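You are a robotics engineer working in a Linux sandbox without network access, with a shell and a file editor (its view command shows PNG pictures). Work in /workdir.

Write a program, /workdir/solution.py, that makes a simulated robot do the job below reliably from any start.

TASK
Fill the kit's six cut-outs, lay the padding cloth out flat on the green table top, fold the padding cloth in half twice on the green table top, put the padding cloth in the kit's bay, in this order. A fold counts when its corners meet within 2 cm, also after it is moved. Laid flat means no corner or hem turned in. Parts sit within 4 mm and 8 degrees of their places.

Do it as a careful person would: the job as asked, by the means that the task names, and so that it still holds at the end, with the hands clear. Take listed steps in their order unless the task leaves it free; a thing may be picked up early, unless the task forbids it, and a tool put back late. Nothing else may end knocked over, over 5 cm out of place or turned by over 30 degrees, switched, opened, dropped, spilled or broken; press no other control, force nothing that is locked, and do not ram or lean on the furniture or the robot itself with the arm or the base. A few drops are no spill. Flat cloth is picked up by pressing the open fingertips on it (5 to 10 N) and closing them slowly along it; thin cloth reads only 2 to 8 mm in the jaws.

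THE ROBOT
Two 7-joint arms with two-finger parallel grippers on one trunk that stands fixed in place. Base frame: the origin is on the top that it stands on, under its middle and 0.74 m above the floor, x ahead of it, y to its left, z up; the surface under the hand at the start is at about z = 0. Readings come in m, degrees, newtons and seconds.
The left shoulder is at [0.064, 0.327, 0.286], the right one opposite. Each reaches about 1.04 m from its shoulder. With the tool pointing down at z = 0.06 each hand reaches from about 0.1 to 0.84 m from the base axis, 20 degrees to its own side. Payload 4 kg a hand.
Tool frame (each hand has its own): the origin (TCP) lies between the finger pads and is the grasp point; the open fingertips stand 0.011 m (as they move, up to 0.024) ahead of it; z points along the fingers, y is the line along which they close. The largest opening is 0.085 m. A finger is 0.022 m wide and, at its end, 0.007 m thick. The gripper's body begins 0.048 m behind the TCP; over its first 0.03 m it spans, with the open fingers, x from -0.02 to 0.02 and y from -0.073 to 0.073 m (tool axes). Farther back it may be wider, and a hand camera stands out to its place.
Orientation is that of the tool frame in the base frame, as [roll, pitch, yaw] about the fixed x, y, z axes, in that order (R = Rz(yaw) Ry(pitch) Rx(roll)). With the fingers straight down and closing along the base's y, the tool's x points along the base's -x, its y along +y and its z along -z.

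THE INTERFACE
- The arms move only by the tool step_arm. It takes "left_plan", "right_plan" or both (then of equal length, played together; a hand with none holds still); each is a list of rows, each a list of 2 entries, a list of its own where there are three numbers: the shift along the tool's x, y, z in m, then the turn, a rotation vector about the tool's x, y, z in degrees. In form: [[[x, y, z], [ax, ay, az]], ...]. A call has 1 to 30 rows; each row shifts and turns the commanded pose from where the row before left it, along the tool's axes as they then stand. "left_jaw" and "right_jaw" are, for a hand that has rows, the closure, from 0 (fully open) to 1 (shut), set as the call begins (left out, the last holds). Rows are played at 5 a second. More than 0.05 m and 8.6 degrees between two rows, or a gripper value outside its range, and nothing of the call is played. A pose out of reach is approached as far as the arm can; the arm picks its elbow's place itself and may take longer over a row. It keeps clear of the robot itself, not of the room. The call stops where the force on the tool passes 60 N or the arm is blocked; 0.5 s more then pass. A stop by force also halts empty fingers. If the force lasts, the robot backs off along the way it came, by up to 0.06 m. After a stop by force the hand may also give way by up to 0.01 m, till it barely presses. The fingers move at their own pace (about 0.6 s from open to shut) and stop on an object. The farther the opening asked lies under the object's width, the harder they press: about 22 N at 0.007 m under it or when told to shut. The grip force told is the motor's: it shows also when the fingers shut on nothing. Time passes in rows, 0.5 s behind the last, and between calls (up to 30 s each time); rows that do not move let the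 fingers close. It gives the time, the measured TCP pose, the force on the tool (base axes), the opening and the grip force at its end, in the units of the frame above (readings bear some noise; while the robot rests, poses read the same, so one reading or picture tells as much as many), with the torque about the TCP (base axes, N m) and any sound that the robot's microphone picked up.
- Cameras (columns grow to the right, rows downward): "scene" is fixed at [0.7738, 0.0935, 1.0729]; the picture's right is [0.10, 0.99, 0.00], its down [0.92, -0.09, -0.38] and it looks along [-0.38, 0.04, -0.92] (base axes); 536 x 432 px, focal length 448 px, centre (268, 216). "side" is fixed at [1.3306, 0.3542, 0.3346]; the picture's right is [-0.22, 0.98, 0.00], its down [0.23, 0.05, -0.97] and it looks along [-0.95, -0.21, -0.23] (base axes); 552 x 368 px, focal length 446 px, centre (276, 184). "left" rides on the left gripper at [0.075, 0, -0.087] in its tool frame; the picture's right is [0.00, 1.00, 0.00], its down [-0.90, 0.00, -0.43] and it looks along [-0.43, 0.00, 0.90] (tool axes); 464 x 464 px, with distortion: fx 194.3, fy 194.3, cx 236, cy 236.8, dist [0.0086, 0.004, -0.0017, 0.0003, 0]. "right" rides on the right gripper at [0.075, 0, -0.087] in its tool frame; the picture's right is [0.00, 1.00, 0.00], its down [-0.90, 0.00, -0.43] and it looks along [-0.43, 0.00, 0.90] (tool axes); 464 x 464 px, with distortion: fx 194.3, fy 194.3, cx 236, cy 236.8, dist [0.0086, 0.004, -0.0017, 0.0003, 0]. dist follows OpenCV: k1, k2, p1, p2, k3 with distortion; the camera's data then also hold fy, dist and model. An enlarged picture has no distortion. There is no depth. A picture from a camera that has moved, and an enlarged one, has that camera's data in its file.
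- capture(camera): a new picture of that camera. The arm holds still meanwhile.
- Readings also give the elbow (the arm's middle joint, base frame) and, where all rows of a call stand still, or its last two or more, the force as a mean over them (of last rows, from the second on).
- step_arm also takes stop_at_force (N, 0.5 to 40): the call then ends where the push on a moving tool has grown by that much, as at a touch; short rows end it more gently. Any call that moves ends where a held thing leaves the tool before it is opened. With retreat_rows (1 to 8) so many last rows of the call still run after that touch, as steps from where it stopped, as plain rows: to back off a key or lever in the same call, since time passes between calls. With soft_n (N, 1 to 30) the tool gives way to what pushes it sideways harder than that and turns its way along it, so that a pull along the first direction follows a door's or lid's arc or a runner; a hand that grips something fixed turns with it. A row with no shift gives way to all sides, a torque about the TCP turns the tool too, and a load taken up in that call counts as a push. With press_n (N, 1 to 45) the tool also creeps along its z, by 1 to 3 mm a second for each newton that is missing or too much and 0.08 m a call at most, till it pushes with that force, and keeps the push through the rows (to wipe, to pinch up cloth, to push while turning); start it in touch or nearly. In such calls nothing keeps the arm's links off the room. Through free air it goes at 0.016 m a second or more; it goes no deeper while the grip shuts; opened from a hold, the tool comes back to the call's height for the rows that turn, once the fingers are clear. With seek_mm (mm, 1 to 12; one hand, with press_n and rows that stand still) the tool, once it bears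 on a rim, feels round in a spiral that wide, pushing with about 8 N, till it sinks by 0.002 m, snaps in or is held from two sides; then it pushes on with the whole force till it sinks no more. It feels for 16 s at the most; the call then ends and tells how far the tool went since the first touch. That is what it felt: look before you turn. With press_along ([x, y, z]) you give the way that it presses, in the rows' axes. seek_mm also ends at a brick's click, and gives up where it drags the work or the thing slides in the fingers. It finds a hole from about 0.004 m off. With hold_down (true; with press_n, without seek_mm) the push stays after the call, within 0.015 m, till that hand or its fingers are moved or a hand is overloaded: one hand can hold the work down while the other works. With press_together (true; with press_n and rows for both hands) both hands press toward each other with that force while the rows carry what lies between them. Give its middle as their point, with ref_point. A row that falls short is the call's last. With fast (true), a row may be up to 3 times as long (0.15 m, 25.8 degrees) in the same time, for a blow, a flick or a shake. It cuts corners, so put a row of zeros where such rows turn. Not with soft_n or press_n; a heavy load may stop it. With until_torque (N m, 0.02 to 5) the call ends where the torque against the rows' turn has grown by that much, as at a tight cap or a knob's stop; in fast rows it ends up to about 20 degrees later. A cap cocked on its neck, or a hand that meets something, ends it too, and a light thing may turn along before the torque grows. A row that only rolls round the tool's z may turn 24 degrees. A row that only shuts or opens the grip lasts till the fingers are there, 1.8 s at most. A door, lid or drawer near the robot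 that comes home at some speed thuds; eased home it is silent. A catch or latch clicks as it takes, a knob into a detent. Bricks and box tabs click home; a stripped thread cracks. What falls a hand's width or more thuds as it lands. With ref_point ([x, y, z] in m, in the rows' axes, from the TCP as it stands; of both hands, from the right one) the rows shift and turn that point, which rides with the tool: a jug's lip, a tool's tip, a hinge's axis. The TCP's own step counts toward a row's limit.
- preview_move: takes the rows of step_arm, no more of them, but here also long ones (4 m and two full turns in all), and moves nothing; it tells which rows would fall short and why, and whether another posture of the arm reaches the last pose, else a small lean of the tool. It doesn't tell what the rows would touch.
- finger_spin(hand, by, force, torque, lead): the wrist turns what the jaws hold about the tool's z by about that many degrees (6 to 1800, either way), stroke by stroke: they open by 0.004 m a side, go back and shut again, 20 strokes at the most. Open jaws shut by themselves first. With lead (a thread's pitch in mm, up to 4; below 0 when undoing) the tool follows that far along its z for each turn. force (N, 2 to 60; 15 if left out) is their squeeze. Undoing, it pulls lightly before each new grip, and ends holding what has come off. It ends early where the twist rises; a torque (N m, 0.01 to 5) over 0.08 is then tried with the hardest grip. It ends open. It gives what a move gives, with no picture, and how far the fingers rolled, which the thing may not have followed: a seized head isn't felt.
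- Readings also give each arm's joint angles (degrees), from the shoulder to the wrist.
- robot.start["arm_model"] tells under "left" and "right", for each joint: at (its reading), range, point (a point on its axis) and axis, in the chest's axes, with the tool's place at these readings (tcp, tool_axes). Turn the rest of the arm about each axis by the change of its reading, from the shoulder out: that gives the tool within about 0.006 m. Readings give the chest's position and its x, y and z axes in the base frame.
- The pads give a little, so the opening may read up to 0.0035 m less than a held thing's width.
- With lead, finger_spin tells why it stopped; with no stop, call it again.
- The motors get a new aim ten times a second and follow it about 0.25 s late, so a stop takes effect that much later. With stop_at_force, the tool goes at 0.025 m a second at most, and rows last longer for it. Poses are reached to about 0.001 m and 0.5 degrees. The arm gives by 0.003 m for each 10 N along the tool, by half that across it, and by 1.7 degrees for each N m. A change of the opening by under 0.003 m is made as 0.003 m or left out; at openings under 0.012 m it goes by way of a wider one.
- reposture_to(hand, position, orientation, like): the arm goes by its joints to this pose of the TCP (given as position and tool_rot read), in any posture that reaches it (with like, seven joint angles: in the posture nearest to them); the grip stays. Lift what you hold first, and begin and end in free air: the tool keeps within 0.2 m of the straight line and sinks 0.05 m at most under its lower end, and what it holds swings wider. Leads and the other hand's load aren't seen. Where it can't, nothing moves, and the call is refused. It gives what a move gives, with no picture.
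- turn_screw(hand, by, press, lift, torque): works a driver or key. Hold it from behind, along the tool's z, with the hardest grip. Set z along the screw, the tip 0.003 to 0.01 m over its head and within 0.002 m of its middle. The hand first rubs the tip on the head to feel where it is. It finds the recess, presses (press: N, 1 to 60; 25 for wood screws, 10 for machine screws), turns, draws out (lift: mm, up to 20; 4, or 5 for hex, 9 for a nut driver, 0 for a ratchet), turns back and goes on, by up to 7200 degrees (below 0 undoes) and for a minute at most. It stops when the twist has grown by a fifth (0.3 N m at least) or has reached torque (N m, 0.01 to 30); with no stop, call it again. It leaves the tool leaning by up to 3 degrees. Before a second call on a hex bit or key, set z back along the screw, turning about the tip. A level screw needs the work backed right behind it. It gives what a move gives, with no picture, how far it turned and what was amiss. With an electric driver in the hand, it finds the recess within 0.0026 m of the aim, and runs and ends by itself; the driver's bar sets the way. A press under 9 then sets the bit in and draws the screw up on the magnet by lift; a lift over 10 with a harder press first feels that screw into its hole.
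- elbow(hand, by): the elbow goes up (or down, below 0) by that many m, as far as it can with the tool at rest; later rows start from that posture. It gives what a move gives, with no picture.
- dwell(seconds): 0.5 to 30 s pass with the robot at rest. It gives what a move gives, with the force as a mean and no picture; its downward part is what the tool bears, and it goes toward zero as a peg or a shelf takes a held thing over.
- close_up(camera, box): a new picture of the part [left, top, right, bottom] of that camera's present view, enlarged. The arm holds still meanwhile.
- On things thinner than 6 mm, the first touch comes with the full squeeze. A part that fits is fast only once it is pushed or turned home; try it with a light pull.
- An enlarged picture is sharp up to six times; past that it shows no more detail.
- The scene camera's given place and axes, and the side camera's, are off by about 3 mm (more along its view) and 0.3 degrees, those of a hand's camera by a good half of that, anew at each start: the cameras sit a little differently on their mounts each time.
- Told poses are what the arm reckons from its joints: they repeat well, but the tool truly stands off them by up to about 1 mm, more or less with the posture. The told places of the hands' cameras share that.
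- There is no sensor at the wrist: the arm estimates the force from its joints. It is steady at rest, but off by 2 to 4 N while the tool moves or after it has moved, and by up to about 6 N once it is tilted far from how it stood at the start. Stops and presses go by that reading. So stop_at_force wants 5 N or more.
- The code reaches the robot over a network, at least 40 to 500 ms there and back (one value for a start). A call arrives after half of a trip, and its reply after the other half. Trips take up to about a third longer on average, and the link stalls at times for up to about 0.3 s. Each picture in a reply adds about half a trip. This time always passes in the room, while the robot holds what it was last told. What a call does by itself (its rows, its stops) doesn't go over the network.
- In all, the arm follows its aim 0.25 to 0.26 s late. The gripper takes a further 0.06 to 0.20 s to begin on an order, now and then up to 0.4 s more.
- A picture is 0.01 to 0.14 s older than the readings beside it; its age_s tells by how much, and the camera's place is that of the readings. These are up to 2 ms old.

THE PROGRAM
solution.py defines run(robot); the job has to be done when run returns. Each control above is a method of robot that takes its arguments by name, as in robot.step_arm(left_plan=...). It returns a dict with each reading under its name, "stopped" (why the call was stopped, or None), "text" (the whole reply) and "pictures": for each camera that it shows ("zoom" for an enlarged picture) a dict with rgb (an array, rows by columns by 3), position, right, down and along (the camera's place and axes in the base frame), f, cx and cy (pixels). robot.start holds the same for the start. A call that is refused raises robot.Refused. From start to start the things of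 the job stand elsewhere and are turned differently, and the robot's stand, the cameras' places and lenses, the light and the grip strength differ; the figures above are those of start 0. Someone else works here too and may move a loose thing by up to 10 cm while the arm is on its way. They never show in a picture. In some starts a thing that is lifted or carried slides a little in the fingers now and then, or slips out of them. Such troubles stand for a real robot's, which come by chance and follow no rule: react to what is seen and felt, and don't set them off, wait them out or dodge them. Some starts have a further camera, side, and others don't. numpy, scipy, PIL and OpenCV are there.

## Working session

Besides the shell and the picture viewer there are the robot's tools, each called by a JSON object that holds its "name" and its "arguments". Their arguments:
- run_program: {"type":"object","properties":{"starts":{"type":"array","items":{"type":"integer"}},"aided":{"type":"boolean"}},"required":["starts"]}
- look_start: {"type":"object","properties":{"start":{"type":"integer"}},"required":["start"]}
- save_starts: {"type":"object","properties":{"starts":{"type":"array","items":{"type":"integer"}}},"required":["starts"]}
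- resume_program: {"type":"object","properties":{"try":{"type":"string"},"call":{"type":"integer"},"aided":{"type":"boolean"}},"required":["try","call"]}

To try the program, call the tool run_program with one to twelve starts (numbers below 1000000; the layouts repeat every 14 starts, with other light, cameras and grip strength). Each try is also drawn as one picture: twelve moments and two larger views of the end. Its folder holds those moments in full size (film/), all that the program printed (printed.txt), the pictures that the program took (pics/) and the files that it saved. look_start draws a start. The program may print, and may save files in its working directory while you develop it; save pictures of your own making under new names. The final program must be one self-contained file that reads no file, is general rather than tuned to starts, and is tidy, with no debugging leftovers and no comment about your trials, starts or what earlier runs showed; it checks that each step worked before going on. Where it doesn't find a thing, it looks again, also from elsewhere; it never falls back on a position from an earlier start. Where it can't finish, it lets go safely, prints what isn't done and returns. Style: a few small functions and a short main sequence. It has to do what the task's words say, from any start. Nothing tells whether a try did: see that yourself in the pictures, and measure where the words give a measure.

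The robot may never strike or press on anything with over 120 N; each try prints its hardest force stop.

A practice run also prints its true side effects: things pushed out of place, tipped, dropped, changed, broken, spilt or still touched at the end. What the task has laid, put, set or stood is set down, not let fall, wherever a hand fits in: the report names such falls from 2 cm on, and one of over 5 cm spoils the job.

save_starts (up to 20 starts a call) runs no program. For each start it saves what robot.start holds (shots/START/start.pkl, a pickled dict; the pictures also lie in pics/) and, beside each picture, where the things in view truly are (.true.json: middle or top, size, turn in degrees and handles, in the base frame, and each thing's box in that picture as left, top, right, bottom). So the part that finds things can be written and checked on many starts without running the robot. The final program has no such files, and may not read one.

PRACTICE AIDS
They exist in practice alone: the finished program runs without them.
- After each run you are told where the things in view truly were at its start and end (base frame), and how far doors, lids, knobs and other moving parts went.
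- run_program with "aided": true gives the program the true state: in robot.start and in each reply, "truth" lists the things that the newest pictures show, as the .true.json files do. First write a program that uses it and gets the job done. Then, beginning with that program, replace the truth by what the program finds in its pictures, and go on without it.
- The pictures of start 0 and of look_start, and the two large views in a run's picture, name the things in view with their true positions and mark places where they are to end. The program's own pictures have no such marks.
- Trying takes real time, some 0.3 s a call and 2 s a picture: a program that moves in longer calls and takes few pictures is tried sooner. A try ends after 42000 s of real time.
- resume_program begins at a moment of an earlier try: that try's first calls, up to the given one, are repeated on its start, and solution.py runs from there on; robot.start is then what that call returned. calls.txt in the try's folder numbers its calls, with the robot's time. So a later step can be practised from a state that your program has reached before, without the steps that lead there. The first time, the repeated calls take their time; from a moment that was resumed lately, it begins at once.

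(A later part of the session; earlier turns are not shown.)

```bash
cd /workdir && cat src/d_fill.py src/e_shape.py
```

```text
# ---------------------------------------------------------------- filling the cut-outs

CARRY_STEP = 0.018


def opening(kind):
    return kind.width + 0.02


def choose_grasp(rig, hand, picture, kind, part, base, slot):
    """The grasp with most room for fingers and wrist: TCP pose, grasp, whether cloth is in its way."""
    plan = Plan(picture, part.xy, 0.06, 0.001, base + 0.012)
    own = plan.grown(plan.within(part.xy + turned(kind.drawing[0][0], part.yaw)), 0.008)
    clutter, cloth = plan.seen & ~own & ~plan.mask("green"), plan.mask("yellow")
    cloth = cv2.morphologyEx(cloth.astype(np.uint8), cv2.MORPH_OPEN, plan.disc(0.002)) > 0
    span = opening(kind) / 2 + 0.009
    options = []
    for yaw, grasp in itertools.product(range(0, 180, 15) if kind is COIL else [part.yaw], kind.grasps):
        xy = part.xy + turned(grasp.xy, yaw)
        pose = Pose(xy, base + kind.grip_z, fitting_yaw(hand, xy, yaw + grasp.yaw))
        swept = plan.within(xy + turned(box(-0.014, 0.014, -span, span), pose.yaw))
        cost = clutter[swept].sum() / 20 + cloth[swept].sum() / 2 + strain(hand, xy, pose.yaw)
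        cost += abs(pose.yaw - rig.pose(hand).yaw) / 150
        cost += strain(hand, slot.xy, fitting_yaw(hand, slot.xy, slot.yaw + grasp.yaw)) if hand == "left" else 0
        options.append((cost, pose, grasp, cloth[swept].sum() > 20))
    options.sort(key=lambda option: option[0])
    near_body = min(reach(each, part.xy) for each in SIDE) < 0.24 or length(part.xy) < 0.22
    for _, pose, grasp, covered in options[:8]:
        if not near_body or rig.can({hand: [pose._replace(z=CARRY_Z), pose]}):
            return pose, grasp, covered
    raise Failed(f"a {kind.name} lies where the hand cannot get at it")


def study(rig, hand, kind, xy, base, slot):
    """Looks at a part until the hand has measured it from the yaw at which it will take it."""
    yaw, radius = fitting_yaw(hand, xy, rig.pose(hand).yaw), 0.08
    yaw = np.clip(yaw, easy_yaw(hand, xy) - 60, easy_yaw(hand, xy) + 60)
    for _ in range(5):
        picture = rig.look(hand, raised(xy, base + kind.top), yaw, radius)
        part = measure_part(picture, kind, xy, radius, base)
        dev.log("  study", hand, kind.name, xy, yaw, part, measure_part.dbg); dev.keep("part", name=kind.name, c=xy)  #dev
        if part is None:
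            return None
        pose, grasp, covered = choose_grasp(rig, hand, picture, kind, part, base, slot)
        if radius < 0.08 and length(part.xy - xy) < 0.005 and (abs(pose.yaw - yaw) < 16 or hand == "right"):
            break
        xy, yaw, radius = part.xy, pose.yaw if hand == "left" else yaw, 0.058
    return part, pose, grasp, covered


def take(rig, hand, kind, part, pose, base):
    """Takes a part up; gives how far along the fingers' width it sits off the TCP, or None."""
    rig.go(hand, pose._replace(z=rig.pose(hand).z), pose._replace(z=base + kind.top + 0.038), gap=opening(kind))
    again = measure_part(rig.picture(hand, raised(part.xy, base + kind.top), 0.06), kind, part.xy, 0.06, base)
    dev.log("  again", None if again is None else (again.xy - part.xy) * 1000, measure_part.dbg); dev.keep("again", name=kind.name, c=part.xy)  #dev
    if again and length(again.xy - part.xy) > 0.008:
        return None
    if rig.go(hand, pose, step=0.005, stop_at_force=8):
        along = (pose.xy - rig.pose(hand).xy) @ unit(pose.yaw)
        rig.grip([hand], 0)
        dev.log("  grip", rig.gap(hand), along * 1000, dev.inhand(rig, hand))  #dev
        if abs(rig.gap(hand) - kind.width) < 0.0035 and rig.rise([hand], CARRY_Z + base):
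            return along
    rig.grip([hand], opening(kind))
    rig.rise([hand], CARRY_Z + base)
    return None


def holds(rig, hand, kind):
    return abs(rig.gap(hand) - kind.width) < 0.0035


def set_down(rig, hand, kind, xy):
    """Stands the held part on a bare place of the table."""
    yaw = np.clip(rig.pose(hand).yaw, easy_yaw(hand, xy) - 120, easy_yaw(hand, xy) + 120)
    rig.travel(hand, Pose(xy, rig.pose(hand).z, yaw), Pose(xy, kind.grip_z + 0.02), step=CARRY_STEP)
    if holds(rig, hand, kind):
        rig.go(hand, Pose(xy, kind.grip_z - 0.002), step=0.004, stop_at_force=6)
    rig.grip([hand], opening(kind))
    rig.rise([hand], CARRY_Z)


def calibrate(rig, tray):
    """Sees one cut-out from two opposite yaws: half the difference is the left camera's own error."""
    slot = slot_place(tray, COIL, ROWS[0])
    yaws = easy_yaw("left", slot.xy) + np.array([-90, 90])
    holes = [measure_hole(rig.look("left", raised(slot.xy, FOAM_TOP), yaw, 0.058), COIL, slot, 0.058)
             for yaw in yaws]
    if all(holes):
        rig.bias["left"] += turned(holes[0].xy - holes[1].xy, -yaws[0]) / 2
    dev.log("bias", rig.bias["left"] * 1000)  #dev


def fetch(rig, tray, kind, slot, stray):
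    """Tries to get a loose part into the left hand; gives the grasp, its offset and a bare place."""
    for xy, picture in loose_parts(rig, kind, tray, stray):
        spare, base = free_spot(picture, xy), ground(tray, xy)
        hand = "left" if reach("left", xy) > 0.275 else "right"
        if hand == "right":
            rig.park("left", np.clip(easy_yaw("left", xy) - 125, 20, 55))
            rig.go("right", Pose(spare, 0.3, 200), gap=0.0)
            rig.balance("right")
        found = study(rig, hand, kind, xy, base, slot)
        if found and xy is not stray and min(length(found[0].xy - slot_place(tray, kind, row).xy) for row in ROWS) < 0.01:
            found = None
        if found:
            part, pose, grasp, covered = found
            if covered: dev.log("COVERED")  #dev
            along = take(rig, hand, kind, part, pose, base)
            if along is not None and hand == "left" and base < FOAM_TOP:
                return grasp, along, spare
            if along is not None:
                set_down(rig, hand, kind, spare)
        if hand == "right":
            rig.park(hand)
        if found:
            return None
    raise Failed(f"no loose {kind.name} was found")


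def find_hole(rig, kind, grasp, slots):
    """The first empty one of some cut-outs, seen from the yaw at which the part will go in."""
    for slot in slots:
        yaw = fitting_yaw("left", slot.xy, slot.yaw + grasp.yaw)
        picture = rig.look("left", raised(slot.xy, FOAM_TOP), yaw, 0.058, step=CARRY_STEP)
        hole = measure_hole(picture, kind, slot, 0.058)
        dev.log("  hole", None if hole is None else ((hole.xy - slot.xy) * 1000, hole.yaw), measure_hole.dbg); dev.keep("hole", name=kind.name, c=slot.xy)  #dev
        if hole:
            return hole
    return None


def insert(rig, kind, grasp, along, hole):
    """Touches the held part down at and round a cut-out until it sinks below the rim, and lets go."""
    yaw = fitting_yaw("left", hole.xy, hole.yaw + grasp.yaw)
    seat = Pose(hole.xy + turned(grasp.xy, hole.yaw) - along * unit(yaw), HOLE_FLOOR + kind.grip_z, yaw)
    clear = seat.z + 0.018
    rig.go("left", seat._replace(z=CARRY_Z), seat._replace(z=clear), step=CARRY_STEP)
    rings = [*0.0013 * unit(np.arange(0, 360, 60)).T, *0.0025 * unit(np.arange(20, 380, 45)).T]
    rim, sunk = seat.z + FOAM_TOP - HOLE_FLOOR, False
    for offset in [(0, 0), (0, 0.004), (0, 0), *rings, (0, 0)]:
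        if sunk or not holds(rig, "left", kind):
            break
        spot = seat._replace(xy=seat.xy + turned(offset, yaw))
        rig.go("left", rig.pose("left")._replace(z=clear), spot._replace(z=clear))
        dev.log("  above", turned(rig.pose("left").xy - seat.xy, -yaw) * 1000, rig.pose("left").yaw - yaw, dev.inhand(rig, "left"))  #dev
        rig.go("left", spot._replace(z=seat.z - 0.003), step=0.0013, stop_at_force=6)
        sunk, rim = rig.pose("left").z < rim - 0.0055, max(rim, rig.pose("left").z)
        dev.log("  TAP", np.array(offset) * 1000, (rig.pose("left").z - seat.z) * 1000)  #dev
    if sunk:
        rig.grip(["left"], kind.width + 0.012)
    rig.rise(["left"], CARRY_Z + 0.01)
    return sunk


def fill(rig, tray, kind, rows):
    """Puts a loose part into the first empty cut-out for its kind; gives the tray's place."""
    stray = None
    for _ in range(8):
        slots = [slot_place(tray, kind, row) for row in rows]
        held, stray = fetch(rig, tray, kind, slots[0], stray), None
        if not held:
            continue
        grasp, along, spare = held
        hole = find_hole(rig, kind, grasp, slots)
        sunk = hole and holds(rig, "left", kind) and insert(rig, kind, grasp, along, hole)
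        if not sunk and holds(rig, "left", kind):
            set_down(rig, "left", kind, spare)
        elif hole:
            picture = rig.look("left", raised(hole.xy, HOLE_FLOOR + kind.top), rig.pose("left").yaw, 0.055)
            part = measure_part(picture, kind, hole.xy, 0.055, HOLE_FLOOR)
            dev.log("  seated", None if part is None else (turned(part.xy - hole.xy, -hole.yaw) * 1000, wrap(part.yaw - hole.yaw)), measure_part.dbg, dev.nearest(hole.xy)); dev.keep("seated", name=kind.name, c=hole.xy)  #dev
            if part and sunk and length(part.xy - hole.xy) < 0.0038:
                return tray
            stray = part and part.xy
        tray = find_tray(rig)
    raise Failed(f"a {kind.name} could not be seated")


# ---------------------------------------------------------------- seeing the cloth

CLOTH, SPACING = 0.314, 0.002
Corner = namedtuple("Corner", "tip behind ahead angle index")
Work = namedtuple("Work", "xy yaw edge tray")


def trace(picture, centre, half):
    """The largest patch of cloth in a picture, as evenly spaced points counter-clockwise round it."""
    plan = Plan(picture, centre, half, 0.001 if half < 0.35 else 0.002, 0.002)
    cloth = cv2.morphologyEx(plan.mask("yellow").astype(np.uint8), cv2.MORPH_OPEN, plan.disc(0.002))
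    for blob in plan.blobs(cloth, 0.006)[:5]:
        border = plan.grown(blob, 0.012) & ~blob
        if blob.sum() * plan.cell ** 2 < 0.003 or (plan.mask("green") | plan.mask("blue"))[border].mean() < 0.25:
            continue
        column, row = max(cv2.findContours(blob.astype(np.uint8), 0, 1)[0], key=len)[::-1, 0].T
        ring = plan.xy[row, column]
        ring = np.mean([np.roll(ring, shift, 0) for shift in (-1, 0, 1)], 0)
        run = np.r_[0, np.cumsum(length(np.diff(ring, axis=0)))]
        return np.array([np.interp(np.arange(0, run[-1], SPACING), run, each) for each in ring.T]).T
    return None


def area(outline):
    return cross(outline, np.roll(outline, -1, 0)).sum() / 2


def middle(outline):
    return np.array(cv2.minEnclosingCircle(outline.astype(np.float32) * 1000)[0]) / 1000


def fit_line(points):
    """A point on the line through some points, and its direction from the first to the last."""
    dx, dy, x, y = cv2.fitLine(np.float32(points) * 1000, cv2.DIST_HUBER, 0, 0.01, 0.001).ravel()
    way = np.array([dx, dy], float)
    return np.array([x, y], float) / 1000, way * np.sign(way @ (points[-1] - points[0]))


def meet(first, second):
    return first[0] + first[1] * cross(second[0] - first[0], second[1]) / cross(first[1], second[1])


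def corners(outline):
    """The outline's pointed places, each with the directions of the edges that leave it."""
    behind, ahead = np.roll(outline, 12, 0) - outline, np.roll(outline, -12, 0) - outline
    angles = (heading(behind.T) - heading(ahead.T)) % 360
    found = []
    for index in np.flatnonzero(angles < 135):
        if angles[index] == np.roll(angles, 8 - index)[:17].min():
            lines = [fit_line(outline[(index + way * np.arange(4, 21)) % len(outline)]) for way in (-1, 1)]
            angle = (heading(lines[0][1]) - heading(lines[1][1])) % 360
            if 20 < angle < 140:
                tip = meet(*lines) if length(meet(*lines) - outline[index]) < 0.008 else outline[index]
                found.append(Corner(tip, lines[0][1], lines[1][1], angle, index))
    return found


def inward(corner):
    return unit(heading(corner.behind + corner.ahead))


def frame(outline):
    """The four corners, counter-clockwise, where the outline's four main sides would meet."""
    points = cv2.boxPoints(cv2.minAreaRect(np.float32(outline) * 1000)).astype(float) / 1000
    for _ in range(2):
        marks = np.sort([length(outline - point).argmin() for point in points])
        sides = np.split(np.roll(outline, -marks[0], 0), marks[1:] - marks[0])
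        if min(map(len, sides)) < 10:
            break
        lines = [fit_line(side) for side in sides]
        points = np.array([meet(lines[i - 1], lines[i]) for i in range(4)])
    return points


def tips(outline):
    """The outline's outermost points towards the corners of its frame."""
    square = frame(outline)
    return outline[np.argmax(outline @ (square - square.mean(0)).T, 0)]


def sides(points):
    return length(np.roll(points, -1, 0) - points)


def facing_first(points, way):
    """The four corners rolled round so that the first two are those of the side that faces a way."""
    leading = max(range(4), key=lambda i: unit(heading(points[(i + 1) % 4] - points[i]) - 90) @ unit(way))
    return np.roll(points, -leading, 0)


def view_cloth(rig, hand, near, radius=0.27, turn=0):
    """The cloth's outline as a hand's camera sees it from above a place."""
    yaw = easy_yaw(hand, near) + turn
    picture = rig.look(hand, raised(near, 0), yaw, radius, above=1.45 * radius, aside=0.1 * radius)
    outline = trace(picture, near, radius + 0.02)
    dev.keep("cloth", c=near, half=radius + 0.02, outline=outline, green=rig.green.get(hand), hand=hand, bias=rig.bias[hand])  #dev
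    return outline


def survey(rig, near, radius=0.27):
    """Clears the view and gives the cloth's outline, looking for it elsewhere if need be."""
    rig.park("right")
    rig.park("left")
    rig.grip(SIDE, 0)
    elsewhere = (trace(picture, (0.35, 0.1), 0.6) for picture in views(rig))
    for _ in range(8):
        over = shoulder("left") - np.clip(reach("left", near), 0.25, 0.62) * unit(easy_yaw("left", near))
        over[0] = max(over[0], 0.2)
        outline = view_cloth(rig, "left", over, radius)
        if outline is None:
            outline = next((each for each in elsewhere if each is not None), None)
            if outline is None:
                break
        elif length(outline - over).max() < radius - 0.02 or radius > 0.25 and length(middle(outline) - near) < 0.015:
            return outline
        near, radius = middle(outline), 0.27
    raise Failed("the cloth was not found")


def work_place(rig, tray):
    """Where the open cloth has most room, the way along which it is laid there, and the table's edge nearby."""
    way = wrap(tray.yaw, 10, 90)
    wanted, free = 0.355 * unit(way / 3.5), False
    for turn in (-45, 45):
        picture = rig.look("left", raised(wanted, 0), easy_yaw("left", wanted) + turn, 0.6, above=0.38)
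        plan = Plan(picture, wanted, 0.4, 0.004)
        free |= plan.mask("green") | plan.mask("yellow")
    taken = ~plan.blobs(free, 0.03)[0]
    square = plan.within(wanted + turned(box(-CLOTH, CLOTH, -CLOTH, CLOTH) / 2, way))
    room = cv2.distanceTransform(1 - cv2.dilate(np.uint8(taken), np.uint8(square)), cv2.DIST_L2, 5) * plan.cell
    merit = np.minimum(room, 0.045) - 0.4 * length(plan.xy - wanted)
    dev.save("room.png", np.dstack([taken * 255, room * 3000, square * 100])[::-1])  #dev
    xy = plan.xy.reshape(-1, 2)[merit.argmax()]
    out, along = np.moveaxis(turned(plan.xy - xy, 90 - tray.yaw), -1, 0)
    rim = np.median([out[~taken & (abs(along - lane) < 0.004)].max() for lane in np.linspace(-0.15, 0.1, 7)])
    return Work(xy, way, Place(xy + turned((rim, -0.045), tray.yaw - 90), tray.yaw + 90), tray)
```

```bash
cd /workdir && cat src/f_hands.py src/g_spread.py
```

```text
# ---------------------------------------------------------------- handling the cloth

PINCH, TOUCH_Z, LAID_Z, HOVER_Z, PRESS_GAP = 0.044, 0.027, 0.032, 0.11, 0.014

# Hanging cloth meets the table while the hands glide from the height top to the height bottom,
# on a run so long that its lower edge trails out and is not tucked under.
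Glide = namedtuple("Glide", "top bottom run")


def stance(rig, grips, turn=0, goal=None):
    """Poses for some (place, closing direction) pairs, easy on the wrists there and after a turn."""
    options = []
    for flips in itertools.product((90, -90), repeat=len(grips)):
        poses = {hand: Pose(xy, TOUCH_Z, fitting_yaw(hand, xy, closing + flip))
                 for (hand, (xy, closing)), flip in zip(grips.items(), flips)}
        cost = sum(strain(hand, xy, yaw) + strain(hand, xy if goal is None else goal, yaw + turn)
                   for hand, (xy, _, yaw, _) in poses.items())
        if len(poses) == 2:
            cameras = [xy - CAMERA[0] * unit(yaw) for xy, _, yaw, _ in poses.values()]
            cost += np.interp(length(cameras[0] - cameras[1]), (0.08, 0.11, 0.25), (500, 2, 0))
        options.append((cost, poses))
    return min(options, key=lambda option: option[0])[1]


def share_out(*grips):
    """Gives two (place, closing direction) pairs to the hands that are nearest to them."""
    return min(({"left": left, "right": right} for left, right in (grips, grips[::-1])),
               key=lambda option: sum(reach(hand, grip[0]) ** 2 for hand, grip in option.items()))


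def come_down(rig, poses, gap):
    """Brings the fingertips just over the table; tells whether all hands got there."""
    centre = np.mean([pose.xy for pose in poses.values()], 0)
    for hand, pose in poses.items():
        aside = (len(poses) - 1) * max(0.11 - length(pose.xy - centre), 0) * unit(heading(pose.xy - centre))
        rig.rise([hand], HOVER_Z)
        rig.travel(hand, Pose(pose.xy + aside, (rig.pose(hand).z + HOVER_Z) / 2, pose.yaw), gap=gap)
    return (rig.move({hand: [pose._replace(z=HOVER_Z), pose._replace(z=pose.z + 0.035)] for hand, pose in poses.items()})
            and rig.move({hand: [pose] for hand, pose in poses.items()}, step=0.015))


def holding(rig, hands):
    return all(0.001 < rig.gap(hand) < 0.016 for hand in hands)


def gather(rig, hands, width, steps, force):
    """Presses the open fingertips on the cloth and closes them slowly along it."""
    rig.grip(hands, width, rows=5, press_n=force)
    dev.log("  pressed", [(h, rig.pose(h).z, rig.force(h)[2], rig.pose(h).tilt) for h in hands])  #dev
    for gap in np.linspace(width, 0.005, steps + 1)[1:]:
        rig.grip(hands, gap, rows=2, press_n=force)
    rig.move({hand: [rig.pose(hand)._replace(z=rig.pose(hand).z + 0.0022)] for hand in hands})
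    rig.grip(hands, 0, rows=2)
    dev.log("  pinched", [(h, rig.gap(h), rig.reading[h + "_grasp_force"], rig.pose(h).z, rig.pose(h).xy, rig.pose(h).yaw) for h in hands])  #dev


def pinch(rig, poses, width=PINCH, steps=3):
    """Takes hold of lying cloth, trying again with a hand that gets none; tells whether all hands have it."""
    if not come_down(rig, poses, width):
        return False
    empty = list(poses)
    for force in (8, 10):
        gather(rig, empty, width, steps, force)
        empty = [hand for hand in poses if not holding(rig, [hand])]
        if not empty:
            dev.cl("pinched")  #dev
            return True
        rig.rise(empty, TOUCH_Z + 0.012)
        rig.move({hand: [poses[hand]] for hand in empty}, step=0.003, gap=width)
    return False


def apart(rig, span, z):
    """The moves that bring the two hands to a span and a height."""
    line, centre = (rig.pose("left").xy + sign * rig.pose("right").xy for sign in (-1, 1))
    return {hand: [Pose((centre + side * span * unit(heading(line))) / 2, z)] for hand, side in SIDE.items()}


def hand_span(rig):
    return length(rig.pose("left").xy - rig.pose("right").xy)


def let_go(rig, work):
    """Lowers whatever cloth the hands hold to the table, opens them and takes them clear of it and each other."""
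    hands = [hand for hand in SIDE if holding(rig, [hand])]
    if hands and min(rig.pose(hand).z for hand in hands) > 0.06:
        if hand_span(rig) > 0.4 and len(hands) == 1:
            rig.park(OTHER[hands[0]])
        together = SIDE if hand_span(rig) < 0.4 else hands
        carry(rig, together, [(work.xy, rig.pose(hands[0]).z, 0), (work.xy, 0.05, 0)], step=0.02)
    shut = [hand for hand in SIDE if rig.gap(hand) < 0.017 and rig.pose(hand).z < 0.25]
    if shut:
        rig.grip(shut, 0.03)
    rig.rise(SIDE, HOVER_Z, step=0.02)
    if hand_span(rig) < 0.22:
        rig.move(apart(rig, 0.24, HOVER_Z + 0.02))


def carry(rig, hands, stops, **options):
    """Moves hands as one through some (place, height, turn) stops; tells whether they got there with the cloth."""
    held = {hand: rig.pose(hand) for hand in hands}
    centre = np.mean([pose.xy for pose in held.values()], 0)
    paths = {hand: [Pose(xy + turned(pose.xy - centre, turn), z, pose.yaw + turn) for xy, z, turn in stops]
             for hand, pose in held.items()}
    rig.move(paths, **options)
    return holding(rig, hands) and all(length(rig.pose(hand).xy - paths[hand][-1].xy) < 0.04 for hand in hands)


def hang(rig, goal, high, turn):
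    """Lifts the cloth with both hands till it hangs, and turns it on its way to a place."""
    centre, z = (rig.pose("left").xy + rig.pose("right").xy) / 2, rig.pose("left").z
    early = min(0.3, 0.25 * high / length(goal - centre))
    stops = [(centre + (goal - centre) * early * share, max(high * share, z), 0) for share in (0.5, 1)]
    stops += [(centre + (goal - centre) * (early + (1 - early) * share), high, turn * share) for share in (0.25, 0.5, 0.75, 1)]
    done = carry(rig, SIDE, stops, step=0.01 + high / 18, settle=4)
    dev.log("  gaps", [rig.gap(h) for h in SIDE]); dev.cl("hang"); dev.peek(rig, "side", high)  #dev
    return done


def lay(rig, turn, end, glide):
    """Hangs the held cloth, turns it, and draws it down flat up to a place."""
    way = unit(end.yaw)
    low = end.xy - 0.95 * (glide.bottom - LAID_Z) * way
    draw = [(low - glide.run * way, glide.top, 0), (low, glide.bottom, 0), (end.xy - 0.01 * way, LAID_Z + 0.012, 0), (end.xy, LAID_Z, 0)]
    done = hang(rig, draw[0][0], glide.top + 0.02, turn) and carry(rig, SIDE, draw, step=0.03, settle=1)
    dev.cl("laid")  #dev
    return done


# ---------------------------------------------------------------- laying the cloth out flat

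def tip_pose(hand, corner, over=False):
    """The pose that pinches a corner; drawn out from there, the cloth turns over or it doesn't."""
    xy = corner.tip + 0.03 * inward(corner)
    return Pose(xy, TOUCH_Z, fitting_yaw(hand, xy, heading(inward(corner)) + 180 * (not over)))


def take_up(rig, work, outline, misses):
    """Pinches a point of the heaped cloth that sticks out; gives the hand that has it, or None."""
    options = []
    for corner, hand, over in itertools.product(corners(outline), SIDE, (True, False)):
        pose = tip_pose(hand, corner, over)
        room = min(length(pose.xy), *(reach(each, pose.xy) for each in SIDE), 0.12 + clearance(work.tray, pose.xy))
        cost = abs(corner.angle - 85) / 40 - 25 * length(corner.tip - outline.mean(0)) + 30 * max(0.17 - room, 0)
        cost += 3 * abs(reach(hand, pose.xy) - 0.45) + strain(hand, pose.xy, pose.yaw) / 2 - 2 * over
        cost += 3 * sum(length(pose.xy - miss) < 0.03 for miss in misses)
        if 0.24 < reach(hand, pose.xy) < 0.72:
            options.append((cost, hand, pose))
    if not options:
        raise Failed("the cloth lies where no hand gets at it")
    _, hand, pose = min(options, key=lambda option: option[0])
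    rig.park(OTHER[hand])
    dev.log("take", hand, pose.xy, pose.yaw, dev.which(pose.xy))  #dev
    if pinch(rig, {hand: pose}):
        return hand
    misses.append(pose.xy)
    return None


def draw_out(rig, work, hand):
    """Hangs the cloth from one hand and draws it along the table; gives the corner that trails."""
    lane, yaw = np.array([0, SIDE[hand]]), 180 - 90 * SIDE[hand]
    centre = work.xy * (0.96, 0.6)
    rig.go(hand, Pose(rig.pose(hand).xy, 0.14), step=0.025)
    if not holding(rig, [hand]):
        return None
    rig.travel(hand, Pose(centre, 0.42, yaw), Pose(centre - 0.265 * lane, 0.44, yaw), step=0.035, settle=5)
    dev.log("  gap", rig.gap(hand)); dev.cl("hang"); dev.peek(rig, "side")  #dev
    if holding(rig, [hand]):
        course = (-0.26, 0.415), (0.005, 0.29), (0.245, 0.06), (0.26, 0.045)
        rig.go(hand, *[Pose(centre + along * lane, z) for along, z in course], step=0.03)
    dev.cl("drawn")  #dev
    if not holding(rig, [hand]):
        return None
    outline = view_cloth(rig, OTHER[hand], centre - 0.05 * lane, 0.2, SIDE[hand] * 45)
    found = [] if outline is None else corners(outline)
    return max(found, key=lambda corner: length(corner.tip - rig.pose(hand).xy), default=None)


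def tauten(rig, longest):
    """Lifts the cloth between the hands and draws it straight, with a little slack; tells whether both still have it."""
    rig.move(apart(rig, min(hand_span(rig) - 0.02, longest), 0.1), step=0.02, settle=1)
    if holding(rig, SIDE) and hand_span(rig) < longest - 0.01 and not rig.move(apart(rig, longest, 0.1), step=0.004, stop_at_force=7):
        rig.move(apart(rig, hand_span(rig) - 0.008, 0.1))
    dev.log("  span", hand_span(rig))  #dev
    return holding(rig, SIDE)


def unfurl(rig, work, outline, misses):
    """Lays the cloth down hanging from a corner and a far hem, which leaves a whole hem free."""
    hand = take_up(rig, work, outline, misses)
    for enough in (0.35, 0.32, 0.29):
        corner = hand and draw_out(rig, work, hand)
        if not corner:
            return
        other, held = OTHER[hand], rig.pose(hand).xy
        dev.log("trailing", corner.tip, corner.angle, length(corner.tip - held), dev.which(corner.tip), [wrap(heading(w) - heading(held - corner.tip)) for w in (corner.behind, corner.ahead)])  #dev
        if length(corner.tip - held) > enough:
            xy = corner.tip + 0.062 * min(corner.behind, corner.ahead, key=lambda way: way[0])
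            xy += 0.02 * unit(heading(held - xy))
            if pinch(rig, stance(rig, {other: (xy, heading(held - xy) + 90)})) and tauten(rig, 0.33):
                line = rig.pose("left").xy - rig.pose("right").xy
                lay(rig, wrap(90 - heading(line)), Place(np.array([work.xy[0] - 0.08, 0.02]), 180), Glide(0.3, 0.26, 0.08))
            return
        let_go(rig, work)
        rig.park(hand)
        hand = other if pinch(rig, {other: tip_pose(other, corner)}) else None


def free_hem(outline, facing):
    """How unlike a whole hem the likeliest edge is, and its two corners; one that faces a way is preferred."""
    options = []
    for first, second in itertools.permutations(corners(outline), 2):
        chord = second.tip - first.tip
        between = np.roll(outline, -first.index, 0)[:(second.index - first.index) % len(outline)]
        if 0.24 < length(chord) < 0.33 and len(between) * SPACING < 0.42:
            bends = [abs(wrap(heading(way) - heading(chord))) for way in (first.ahead, -second.behind)]
            cost = (abs(first.angle - 90) + abs(second.angle - 90) + sum(bends) / 2) / 40
            cost += abs(length(chord) - 0.305) / 0.03 + abs(cross(between - first.tip, chord)).max() / 0.025
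            cost += (1 - unit(heading(chord) - 90) @ facing) / 2
            options.append((cost, first, second))
    return min(options, key=lambda option: option[0], default=(np.inf, None, None))


def lay_open(rig, work, first, second):
    """Takes the cloth up by the two corners of a hem and lays it down open; gives the way its far hem faces."""
    grips = share_out(*[(corner.tip + 0.017 * (corner.ahead + corner.behind), heading(along))
                        for corner, along in ((first, first.ahead), (second, second.behind))])
    facing = heading(second.tip - first.tip) - 90
    turn = wrap(work.yaw + 90 - heading(grips["left"][0] - grips["right"][0]))
    way = work.yaw + 180 * (abs(wrap(facing + turn - work.yaw)) > 90)
    dev.log("hem", first.tip, second.tip, first.angle, second.angle, dev.which(first.tip), dev.which(second.tip), "way", way, "turn", turn)  #dev
    end = Place(work.xy + (CLOTH / 2 - 0.017) * unit(way), way)
    if (pinch(rig, stance(rig, grips, turn, work.xy), 0.042) and tauten(rig, CLOTH - 0.045)
            and lay(rig, turn, end, Glide(0.305, 0.245, 0.12))):
        rig.grip(SIDE, 0, rows=4, press_n=4)
        wider = {hand: [Pose(rig.pose(hand).xy + 0.026 * SIDE[hand] * unit(work.yaw + 90), rig.pose(hand).z)] for hand in SIDE}
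        rig.move(wider, step=0.01, gap=0.052, press_n=4)
        rig.rise(SIDE, HOVER_Z, step=0.02)
    return -unit(way)


def brush_corner(rig, tip, centre):
    """Holds the cloth down with one hand while the other brushes a curled corner outward."""
    out = unit(heading(tip - centre))
    start, anchor = tip - 0.065 * out, centre - 0.06 * out
    poses = stance(rig, share_out((start, heading(out)), (anchor, heading(out))))
    hand = min(SIDE, key=lambda each: length(poses[each].xy - start))
    poses[hand] = poses[hand]._replace(z=TOUCH_Z + 0.002)
    if come_down(rig, poses, PRESS_GAP):
        rig.grip([OTHER[hand]], PRESS_GAP, rows=4, press_n=4, hold_down=True)
        rig.go(hand, Pose(tip + 0.012 * out, poses[hand].z), step=0.008)
    dev.cl("brushed")  #dev
    rig.rise([hand], HOVER_Z, step=0.02)
    rig.rise(SIDE, HOVER_Z, step=0.02)


def stretch_hem(rig, first, second):
    """Presses on the two ends of a hem and draws them apart."""
    along = heading(second - first)
    inset = turned([(0.017, 0.015), (-0.017, 0.015)], along)
    poses = stance(rig, share_out((first + inset[0], along), (second + inset[1], along)))
    by = max(CLOTH - length(second - first), 0) + 0.012
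    if come_down(rig, poses, PRESS_GAP):
        rig.grip(SIDE, PRESS_GAP, rows=4, press_n=4)
        rig.move({hand: [Pose(pose.xy + by / 2 * unit(heading(pose.xy - poses[OTHER[hand]].xy)), rig.pose(hand).z)]
                  for hand, pose in poses.items()}, step=0.004, settle=1, press_n=4)
    rig.rise(SIDE, 0.06, step=0.012)
    dev.cl("stretched %.0f" % (by * 1000))  #dev


def smooth(rig, work, outline):
    """Takes curls and bumps out of the open cloth; gives its outline and whether it then lies flat."""
    stretched, brushed = {}, []
    while area(outline) > 0.84 * CLOTH ** 2:
        square, ends = (facing_first(points, work.yaw) for points in (frame(outline), tips(outline)))
        missing, hems = length(square - ends), sides(ends)
        dev.log("frame", np.round(sides(square) * 1000), np.round(length(square[:2] - square[2:]) * 1000), "hems", np.round(hems * 1000), "missing", np.round(missing * 1000))  #dev
        slack = [i for i in np.argsort(hems) if stretched.get(i, 0) + 0.004 < hems[i] < CLOTH - 0.006]
        worst = missing.argmax()
        if missing[worst] > 0.018:
            if missing[worst] > 0.07 or worst in brushed:
                break
            brushed.append(worst)
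            brush_corner(rig, square[worst], square.mean(0))
        elif slack and all(hems[i] > CLOTH - 0.02 or i in slack for i in stretched):
            stretched[slack[0]] = hems[slack[0]]
            stretch_hem(rig, ends[slack[0]], ends[(slack[0] + 1) % 4])
        else:
            return outline, hems.min() > CLOTH - 0.015
        outline = survey(rig, middle(outline))
        dev.cl("survey area %.2f" % (area(outline) / CLOTH ** 2))  #dev
    return outline, False


def spread(rig, work):
    """Opens the cloth out flat and square on the table; gives its corners."""
    misses, facing = [], unit(0) / 2
    for attempt in range(dev.TRIES):
        outline = survey(rig, work.xy)
        dev.cl("SURVEY %d area %.2f" % (attempt, area(outline) / CLOTH ** 2))  #dev
        outline, flat = smooth(rig, work, outline)
        if flat:
            return frame(outline)
        cost, first, second = free_hem(outline, facing)
        dev.log("hem cost", cost)  #dev
        if cost < 3.5 and area(outline) > 0.38 * CLOTH ** 2:
            facing = lay_open(rig, work, first, second)
        else:
            unfurl(rig, work, outline, misses)
            facing = unit(0) / 2
        let_go(rig, work)
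    raise Failed("the cloth could not be laid out flat")
```

```bash
cd /workdir && cat src/h_fold.py dev/x22.py dev/x7.py dev/x16.py dev/build.sh dev/bv.sh dev/last.sh dev/sm.sh; ls dev; cat dev/dev.py 2>/dev/null || cat src/dev*.py
```

```text
# ---------------------------------------------------------------- folding and packing

FOLD_PINCH, LEAD = 0.048, CLOTH / 4 - 0.006


def slip_off(rig, hands, way):
    """Lets a laid fold out of the jaws without pushing its top layer back."""
    poses = {hand: rig.pose(hand) for hand in hands}
    rig.move({hand: [Pose(pose.xy + 0.006 * unit(way), pose.z)] for hand, pose in poses.items()}, gap=0.018, settle=3)
    rig.move({hand: [Pose(pose.xy + 0.016 * unit(way), pose.z + 0.04)] for hand, pose in poses.items()}, step=0.01)
    dev.cl("released")  #dev


def track(start, end):
    """Where the folded edge goes, and how far it has turned, as the cloth's middle follows a smooth curve."""
    pull, t = length(end.xy - start.xy) / 3, np.linspace(0, 1, 13)[:, None]
    knots = start.xy, start.xy + pull * unit(start.yaw), end.xy - pull * unit(end.yaw), end.xy
    points = sum(ways * t ** i * (1 - t) ** (3 - i) * knot for i, (ways, knot) in enumerate(zip((1, 3, 3, 1), knots)))
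    yaws = [*heading(np.gradient(points, axis=0).T)[1:-1], end.yaw]
    return [(xy + LEAD * unit(yaw), wrap(yaw - start.yaw)) for xy, yaw in zip(points[1:], yaws)]


def fold(rig, work, points, inset, end):
    """Lifts the cloth by its middle line, so that the halves hang together, and draws it up over the table's edge."""
    a, b, c, d = points
    centre, edge = points.mean(0), work.edge
    line = wrap(heading(b + c - a - d), edge.yaw - 45, 180)
    offset = (length(b + c - a - d) / 4 - inset) * unit(line)
    turn, beyond = edge.yaw - 90 - line, edge.xy - 0.03 * unit(edge.yaw)
    poses = stance(rig, {hand: (centre + side * offset, line + 90) for hand, side in SIDE.items()}, turn, edge.xy)
    dev.log("fold at", centre, line, turn, dev.foldcheck(centre, line))  #dev
    stops = [(beyond, 0.05, 0)] + [(xy, 0.05, by) for xy, by in track(edge, end)]
    stops[-1] = stops[-1][0], LAID_Z, stops[-1][2]
    if pinch(rig, poses, FOLD_PINCH, 6) and hang(rig, beyond, 0.2, turn) and carry(rig, SIDE, stops, step=0.015, settle=1):
        dev.cl("laid"); dev.peek(rig, "side", 0.12)  #dev
        slip_off(rig, SIDE, end.yaw)
    let_go(rig, work)


def pack(rig, work, points):
    """Takes the folded cloth by its last fold and draws it along the table and over the bay's wall."""
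    tray, (a, b, _, _) = work.tray, points
    facing, way = heading(b - a) - 90, unit(tray.yaw)
    xy, wall = (a + b) / 2 - 0.008 * unit(facing), tray.xy + turned((-0.115, BAY.mean(0)[1]), tray.yaw)
    turn = wrap(tray.yaw - facing)
    course = track(Place(xy - LEAD * unit(facing), facing), Place(wall + 0.03 * way, tray.yaw)) + [(wall + 0.187 * way, turn)]
    heights = (-0.09, -0.025, 0.03, 0.11, 0.187), (0.048, 0.09, 0.09, 0.065, BAY_FLOOR + LAID_Z + 0.003)
    stops = [(place, np.interp((place - wall) @ way, *heights), by) for place, by in course]
    rig.park("right")
    if pinch(rig, stance(rig, {"left": (xy, facing)}, turn, wall), FOLD_PINCH, 6) and carry(rig, ["left"], stops, step=0.015, settle=1):
        dev.cl("in"); dev.peek(rig, "side", 0.15)  #dev
        slip_off(rig, ["left"], tray.yaw)
    let_go(rig, work)

def run(robot):
    rig=Rig(robot); dev.RESUMED[0]=True; dev.YAW[0]=45
    tray=Place(np.array([0.594,0.311]),45); edge=Place(np.array([0.4843,-0.1228]),135); work=Work(np.array([0.3461,0.079]),45,edge,tray)
    end=Place(edge.xy+0.15*unit(edge.yaw),edge.yaw)
    centre=np.array([0.3493+DX,0.0885]); line=90.35
    turn, beyond = edge.yaw - 90 - line, edge.xy - 0.03 * unit(edge.yaw)
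    poses = stance(rig, {hand: (centre + SIDE[hand] * (0.08 - inset) * unit(line), line + 90) for hand, inset in INSETS.items()}, turn, edge.xy)
    stops = [(beyond, 0.05, 0)] + [(xy, 0.05, by) for xy, by in track(edge, end)]
    stops[-1] = stops[-1][0], LAID_Z, stops[-1][2]
    come_down(rig,poses,WIDTH); dev.log(INSETS,WIDTH,STEPS,FORCE,LIFT,DX)
    L=lambda i,j:round(1000*length(dev.cloth()[i,:2]-dev.cloth()[j,:2]))
    rig.grip(['right'],WIDTH,rows=5,press_n=FORCE,hold_down=True)
    gather(rig,['left'],WIDTH,5,8); dev.cl('spine'); p=rig.pose('left')
    rig.go('left',p._replace(xy=p.xy-(LIFT**2/0.26)*unit(line),z=p.z+LIFT),step=0.012,settle=2); dev.cl('lifted'); G=[]
    for k,gap in enumerate(np.linspace(WIDTH,0.005,STEPS+1)[1:]):
        rig.grip(['right'],gap,rows=2,press_n=FORCE); G.append((round(rig.gap('right')*1000),round(rig.force('right')[2]),L(0,1),L(2,3)))
    dev.log(G)
    q=rig.pose('right'); rig.go('right',q._replace(z=q.z+0.0022)); rig.grip(['right'],0,rows=4); dev.cl('pinched')
    rig.move({'left':[Pose(p.xy,0.06)],'right':[Pose(q.xy,0.06)]},step=0.012)
    hang(rig,beyond,0.2,turn); carry(rig,SIDE,stops,step=0.015,settle=1); slip_off(rig,SIDE,end.yaw); dev.result('fold2'); dev.peek(rig,'side',0.12)

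def parts(rig,tray):
    calibrate(rig,tray)
    for kind in KINDS:
        for rows in (ROWS,ROWS[::-1]):
            dev.log('FILL',kind.name,rows[0])
            try: tray=fill(rig,tray,kind,rows)
            except Failed as e: dev.log('FAILED',e); rig.grip(SIDE,0.06); rig.park('left'); rig.park('right')
    return tray
def run(robot):
    rig=Rig(robot); dev.RESUMED[0]=robot.start['time']>1; rig.park('right'); rig.park('left')
    V=int(abs(robot.start['right_position'][2])*1e4)
    try:
        tray=find_tray(rig); dev.YAW[0]=wrap(tray.yaw,10,90)
        if not dev.RESUMED[0]: tray=parts(rig,tray)
        rig.park('left'); dev.log('CLOTH calls',dev.N,'real',dev.time.time()-dev.T0)
        work=work_place(rig,tray); dev.log('work',work[:2],'variant',V%2)
        F=spread(rig,work); dev.log('FLAT calls',dev.N); dev.cl('FLAT')
        def meas(tag,near,r):
            o=survey(rig,near,r); F=frame(o); dev.cl(tag); dev.result(tag); R=cv2.minAreaRect(np.float32(o)*1000)
            dev.log('frame',np.round(sides(F)*1000),'rect',np.round(R[1]),'missing',[round(1000*length(o-q).min()) for q in F],'calls',dev.N)
            if max(R[1])>(340 if tag=='fold1' else 190) or min(R[1])>190: raise Failed('bad '+tag)
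            return F
        fold(rig,work,F,work.yaw,1); F=meas('fold1',F.mean(0)+0.02*unit(work.yaw),0.24)
        fold(rig,work,F,work.yaw+90,2); F=meas('fold2',F.mean(0)+0.02*unit(work.yaw+90),0.2)
        pack(rig,work,F,work.yaw+90,V%2); F=meas('bay',tray.xy+turned(BAY.mean(0),tray.yaw),0.2); rig.park('left')
    except Failed as e: dev.log('FAILED',e)
    dev.log('real',dev.time.time()-dev.T0)

def meas(rig,tag,near,r):
    o=survey(rig,near,r); F=frame(o); dev.cl(tag); dev.result(tag); R=cv2.minAreaRect(np.float32(o)*1000)
    dev.log('frame',np.round(sides(F)*1000),'rect',np.round(R[1]),'missing',[round(1000*length(o-q).min()) for q in F],'calls',dev.N)
    return F
def run(robot):
    rig=Rig(robot); dev.RESUMED[0]=True; dev.YAW[0]=45
    tray=Place(np.array([0.594,0.311]),45); rig.park('right'); rig.park('left'); work=work_place(rig,tray); dev.log(work, turned(work.edge.xy,-45))
    F=meas(rig,'flat',work.xy,0.27); edge=work.edge
    end=Place(work.xy,(edge.yaw+20)//90*90)
    fold(rig,work,facing_first(F,edge.yaw),0.021,end)
    F=meas(rig,'fold1',end.xy,0.22)
    way=end.yaw+90; end=Place(edge.xy+0.15*unit(edge.yaw),edge.yaw)
    fold(rig,work,facing_first(F,way),0.018,end)
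    F=meas(rig,'fold2',end.xy,0.17)
    pack(rig,work,facing_first(F,end.yaw)); F=meas(rig,'bay',tray.xy+turned(BAY.mean(0),tray.yaw),0.17)
#!/bin/bash
# build.sh MAIN : library parts + a main file, with dev hooks
cd /workdir; { echo "import sys; sys.path.insert(0,'/workdir/dev'); import dev"; cat src/[a-y]_*.py; } > dev/S.py
cat dev/S.py $1 > solution.py; python3 -m py_compile solution.py
#!/bin/bash
# bv.sh MAIN "assignments"
cd /workdir; (cat $1; echo "$2") > dev/_v.py; dev/build.sh dev/_v.py
#!/bin/bash
d=$(ls -d /workdir/runs/* | tail -1); echo $d; cat $d/log.txt | cut -c1-220; tail -1 $d/calls.txt; date
#!/bin/bash
# sm.sh RUN [pattern] : compact summary of the cloth stage
for d in $(ls -d /workdir/runs/$1_* | sort -t t -k3 -n); do echo "== $(basename $d) $(tail -1 $d/calls.txt) $(tail -1 $d/printed.txt | cut -c1-150)"; grep -E "${2:-FAILED|CLOTH|SURVEY|RESULT|short|stopped|FLAT|real}" $d/log.txt | sed -E 's/(\([-0-9]+ [-0-9]+ [-0-9]+\) ){4}//' | cut -c1-${3:-130}; done
S.py
__pycache__
_v.py
aided_parts.py
build.sh
bv.sh
cl.py
counter
dev.py
flip.py
last.sh
lib.py
m1.png
m2.png
mont.py
old_e_cloth.py
sm.sh
t1.py
t10.py
t11.py
t12.py
t13.py
t14.py
t2.py
t3.py
t4.py
t5.py
t6.py
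t7.py
t8.py
t9.py
vw.py
x1.py
x10.py
x11.py
x12.py
x13.py
x14.py
x15.py
x16.py
x17.py
x18.py
x19.py
x2.py
x20.py
x21.py
x22.py
x3.py
x4.py
x5.py
x6.py
x7.py
x8.py
x9.py
xm.py
zm.sh
import numpy as np, pickle, time, cv2
truth=None; T0=time.time(); arms=None; N=[0]; last=None
np.set_printoptions(precision=4,suppress=True,linewidth=200)
def fmt(a):
    if isinstance(a,(float,np.floating)): return '%.4g'%a
    if isinstance(a,(tuple,list)): return '['+' '.join(map(fmt,a))+']'
    if isinstance(a,dict): return '{'+' '.join(f'{k}:{fmt(v)}' for k,v in a.items())+'}'
    return str(a)
def log(*a):
    with open('log.txt','a') as f: print('%5.0f'%(arms.reading['time'] if arms else 0),*map(fmt,a),file=f)
def called(a,control,reply):
    global truth,arms,last
    arms=a; N[0]+=1
    if 'truth' in reply: truth=reply['truth']
    if control in('close_up','capture'): last=list(reply['pictures'].values())[0]
    if reply['stopped'] and 'as was asked' not in reply['stopped']: log('   stopped:',reply['stopped'][:200])
def things(name): return [t for t in truth or [] if t['name']==name]
def keep(tag,**k):
    r={x:v for x,v in arms.reading.items() if x not in('pictures','text','truth')}
    with open('data.pkl','ab') as f: pickle.dump(dict(tag=tag,pic=last,truth=truth,reading=r,**k),f)
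def load(d):
    L=[]
    with open(d+'/data.pkl','rb') as f:
        while True:
            try: L.append(pickle.load(f))
            except EOFError: return L
def save(name,rgb): cv2.imwrite(name,np.clip(rgb,0,255).astype(np.uint8)[...,::-1] if rgb.ndim==3 else np.clip(rgb,0,255).astype(np.uint8))
def short(a,paths):
    for h,p in paths.items():
        q=a.pose(h); e=np.linalg.norm(np.hstack(q)[:3]-np.hstack(p[-1][:2]))
        if e>0.0135: log('   short',h,e,np.hstack(p[-1][:2]),p[-1].yaw,'at',np.hstack(q),a.reading[h+'_joint angles'])
PARTS=('lashing coil','small cam buckle','edge guard')
def nearest(xy):
    L=[t for t in truth or [] if t['name'] in PARTS]
    if not L: return None
    t=min(L,key=lambda t:np.linalg.norm(np.array(t['centre'][:2])-xy)); return t['centre'],t['yaw'],t['tilt']
def inhand(rig,h):
    p=rig.pose(h); t=nearest(p.xy)
    if t is None: return None
    d=np.array(t[0][:2])-p.xy; y=np.radians(p.yaw); return np.round(1000*np.array([d@[np.cos(y),np.sin(y)],d@[-np.sin(y),np.cos(y)],p.z-t[0][2]]),1),t[2]
def cloth():
    t=things('padding cloth'); return np.array(t[0]['own_corners']) if t else None
YAW=[45]
def cl(tag=''):
    t=things('padding cloth')
    if not t: log('  #',tag,'not in view'); return None
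    t=t[0]; C=np.array(t['own_corners']); y=np.radians(YAW[0]); U=np.c_[C[:,:2]@[np.cos(y),np.sin(y)],C[:,:2]@[-np.sin(y),np.cos(y)],C[:,2]]
    d=lambda i,j:int(round(1000*np.linalg.norm(C[i]-C[j])))
    log('  #',tag,' '.join('(%d %d %d)'%tuple(np.round(p*1000)) for p in U),'open',t['lies_open'],'top',t['top_z'],'sides',[d(i,(i+1)%4) for i in range(4)],'diag',[d(0,2),d(1,3)]); return C
def snap(rig,cam='scene',rad=0.24,c=None):
    p=rig.call('capture',camera=cam)['pictures'][cam] if cam not in CAM else CAM[cam]; CAM[cam]=p
    if c is None:
        t=things('padding cloth'); c=t[0]['centre'] if t else [0.33,0.04,0]
    d=np.array(c)-p['position']; z=d@p['along']; u=p['cx']+p['f']*(d@p['right'])/z; v=p['cy']+p['f']*(d@p['down'])/z; k=p['f']*rad/z; H,W=p['rgb'].shape[:2]
    rig.call('close_up',camera=cam,box=[float(np.clip(x,0,n)) for x,n in((u-k,W),(v-k,H),(u+k,W),(v+k,H))])
CAM={}
def uv(u,v): y=np.radians(YAW[0]); return u*np.array([np.cos(y),np.sin(y)])+v*np.array([-np.sin(y),np.cos(y)])
LASTC=[None]
def which(xy):
    C=cloth()
    if C is None: return None
    d=np.linalg.norm(C[:,:2]-xy,axis=1); return 'c%d@%dmm'%(d.argmin(),d.min()*1000)
TRIES=7
def peek(rig,cam,depth=0.3):
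    if cam not in rig.robot.start['pictures'] and cam not in CAM and not RESUMED[0]: return
    try: snap(rig,cam,0.06+0.7*depth)
    except Exception as e: return
    keep('peek')
RESUMED=[False]
def foldcheck(centre,line):
    C=cloth()
    if C is None: return None
    y=np.radians(line); d=C[:,:2]-centre; n=d@[np.sin(y),-np.cos(y)]; e=d@[np.cos(y),np.sin(y)]
    return 'n',np.round(n*1000),'e',np.round(e*1000)
def result(tag):
    C=cloth()
    if C is None: return log('RESULT',tag,'not seen')
    D=np.linalg.norm(C[:,None]-C,axis=2)*1000
    if tag=='fold1': log('RESULT',tag,sorted(np.round(D[np.triu_indices(4,1)]))[:2])
    else: log('RESULT',tag,'max',round(D.max()))
def variant():
    import os
    p='/workdir/dev/counter'; n=int(open(p).read()); open(p,'w').write(str(n+1)); return n
```

```bash
cd /workdir && ls runs | tail -5; ls shots | head -40 | tr '\n' ' '; python3 - <<'E'
import cv2,glob,numpy as np
ims=[]
for s in (0,1,2,3,5,13):
    f=glob.glob(f'/workdir/shots/{s}/pics/*scene.png')
    if f: ims.append(cv2.resize(cv2.imread(f[0]),(536,432)))
cv2.imwrite('/workdir/dev/m1.png',np.vstack([np.hstack(ims[:3]),np.hstack(ims[3:6])]))
E
```

```text
076_start12
077_start12
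078_start12
079_start12
080_start12
0 1 10 1001 11 12 13 14 15 16 17 18 19 2 20 2002 21 22 23 24 25 26 27 3 30003 4 400004 5 500005 6 7 8 9 999999 
```

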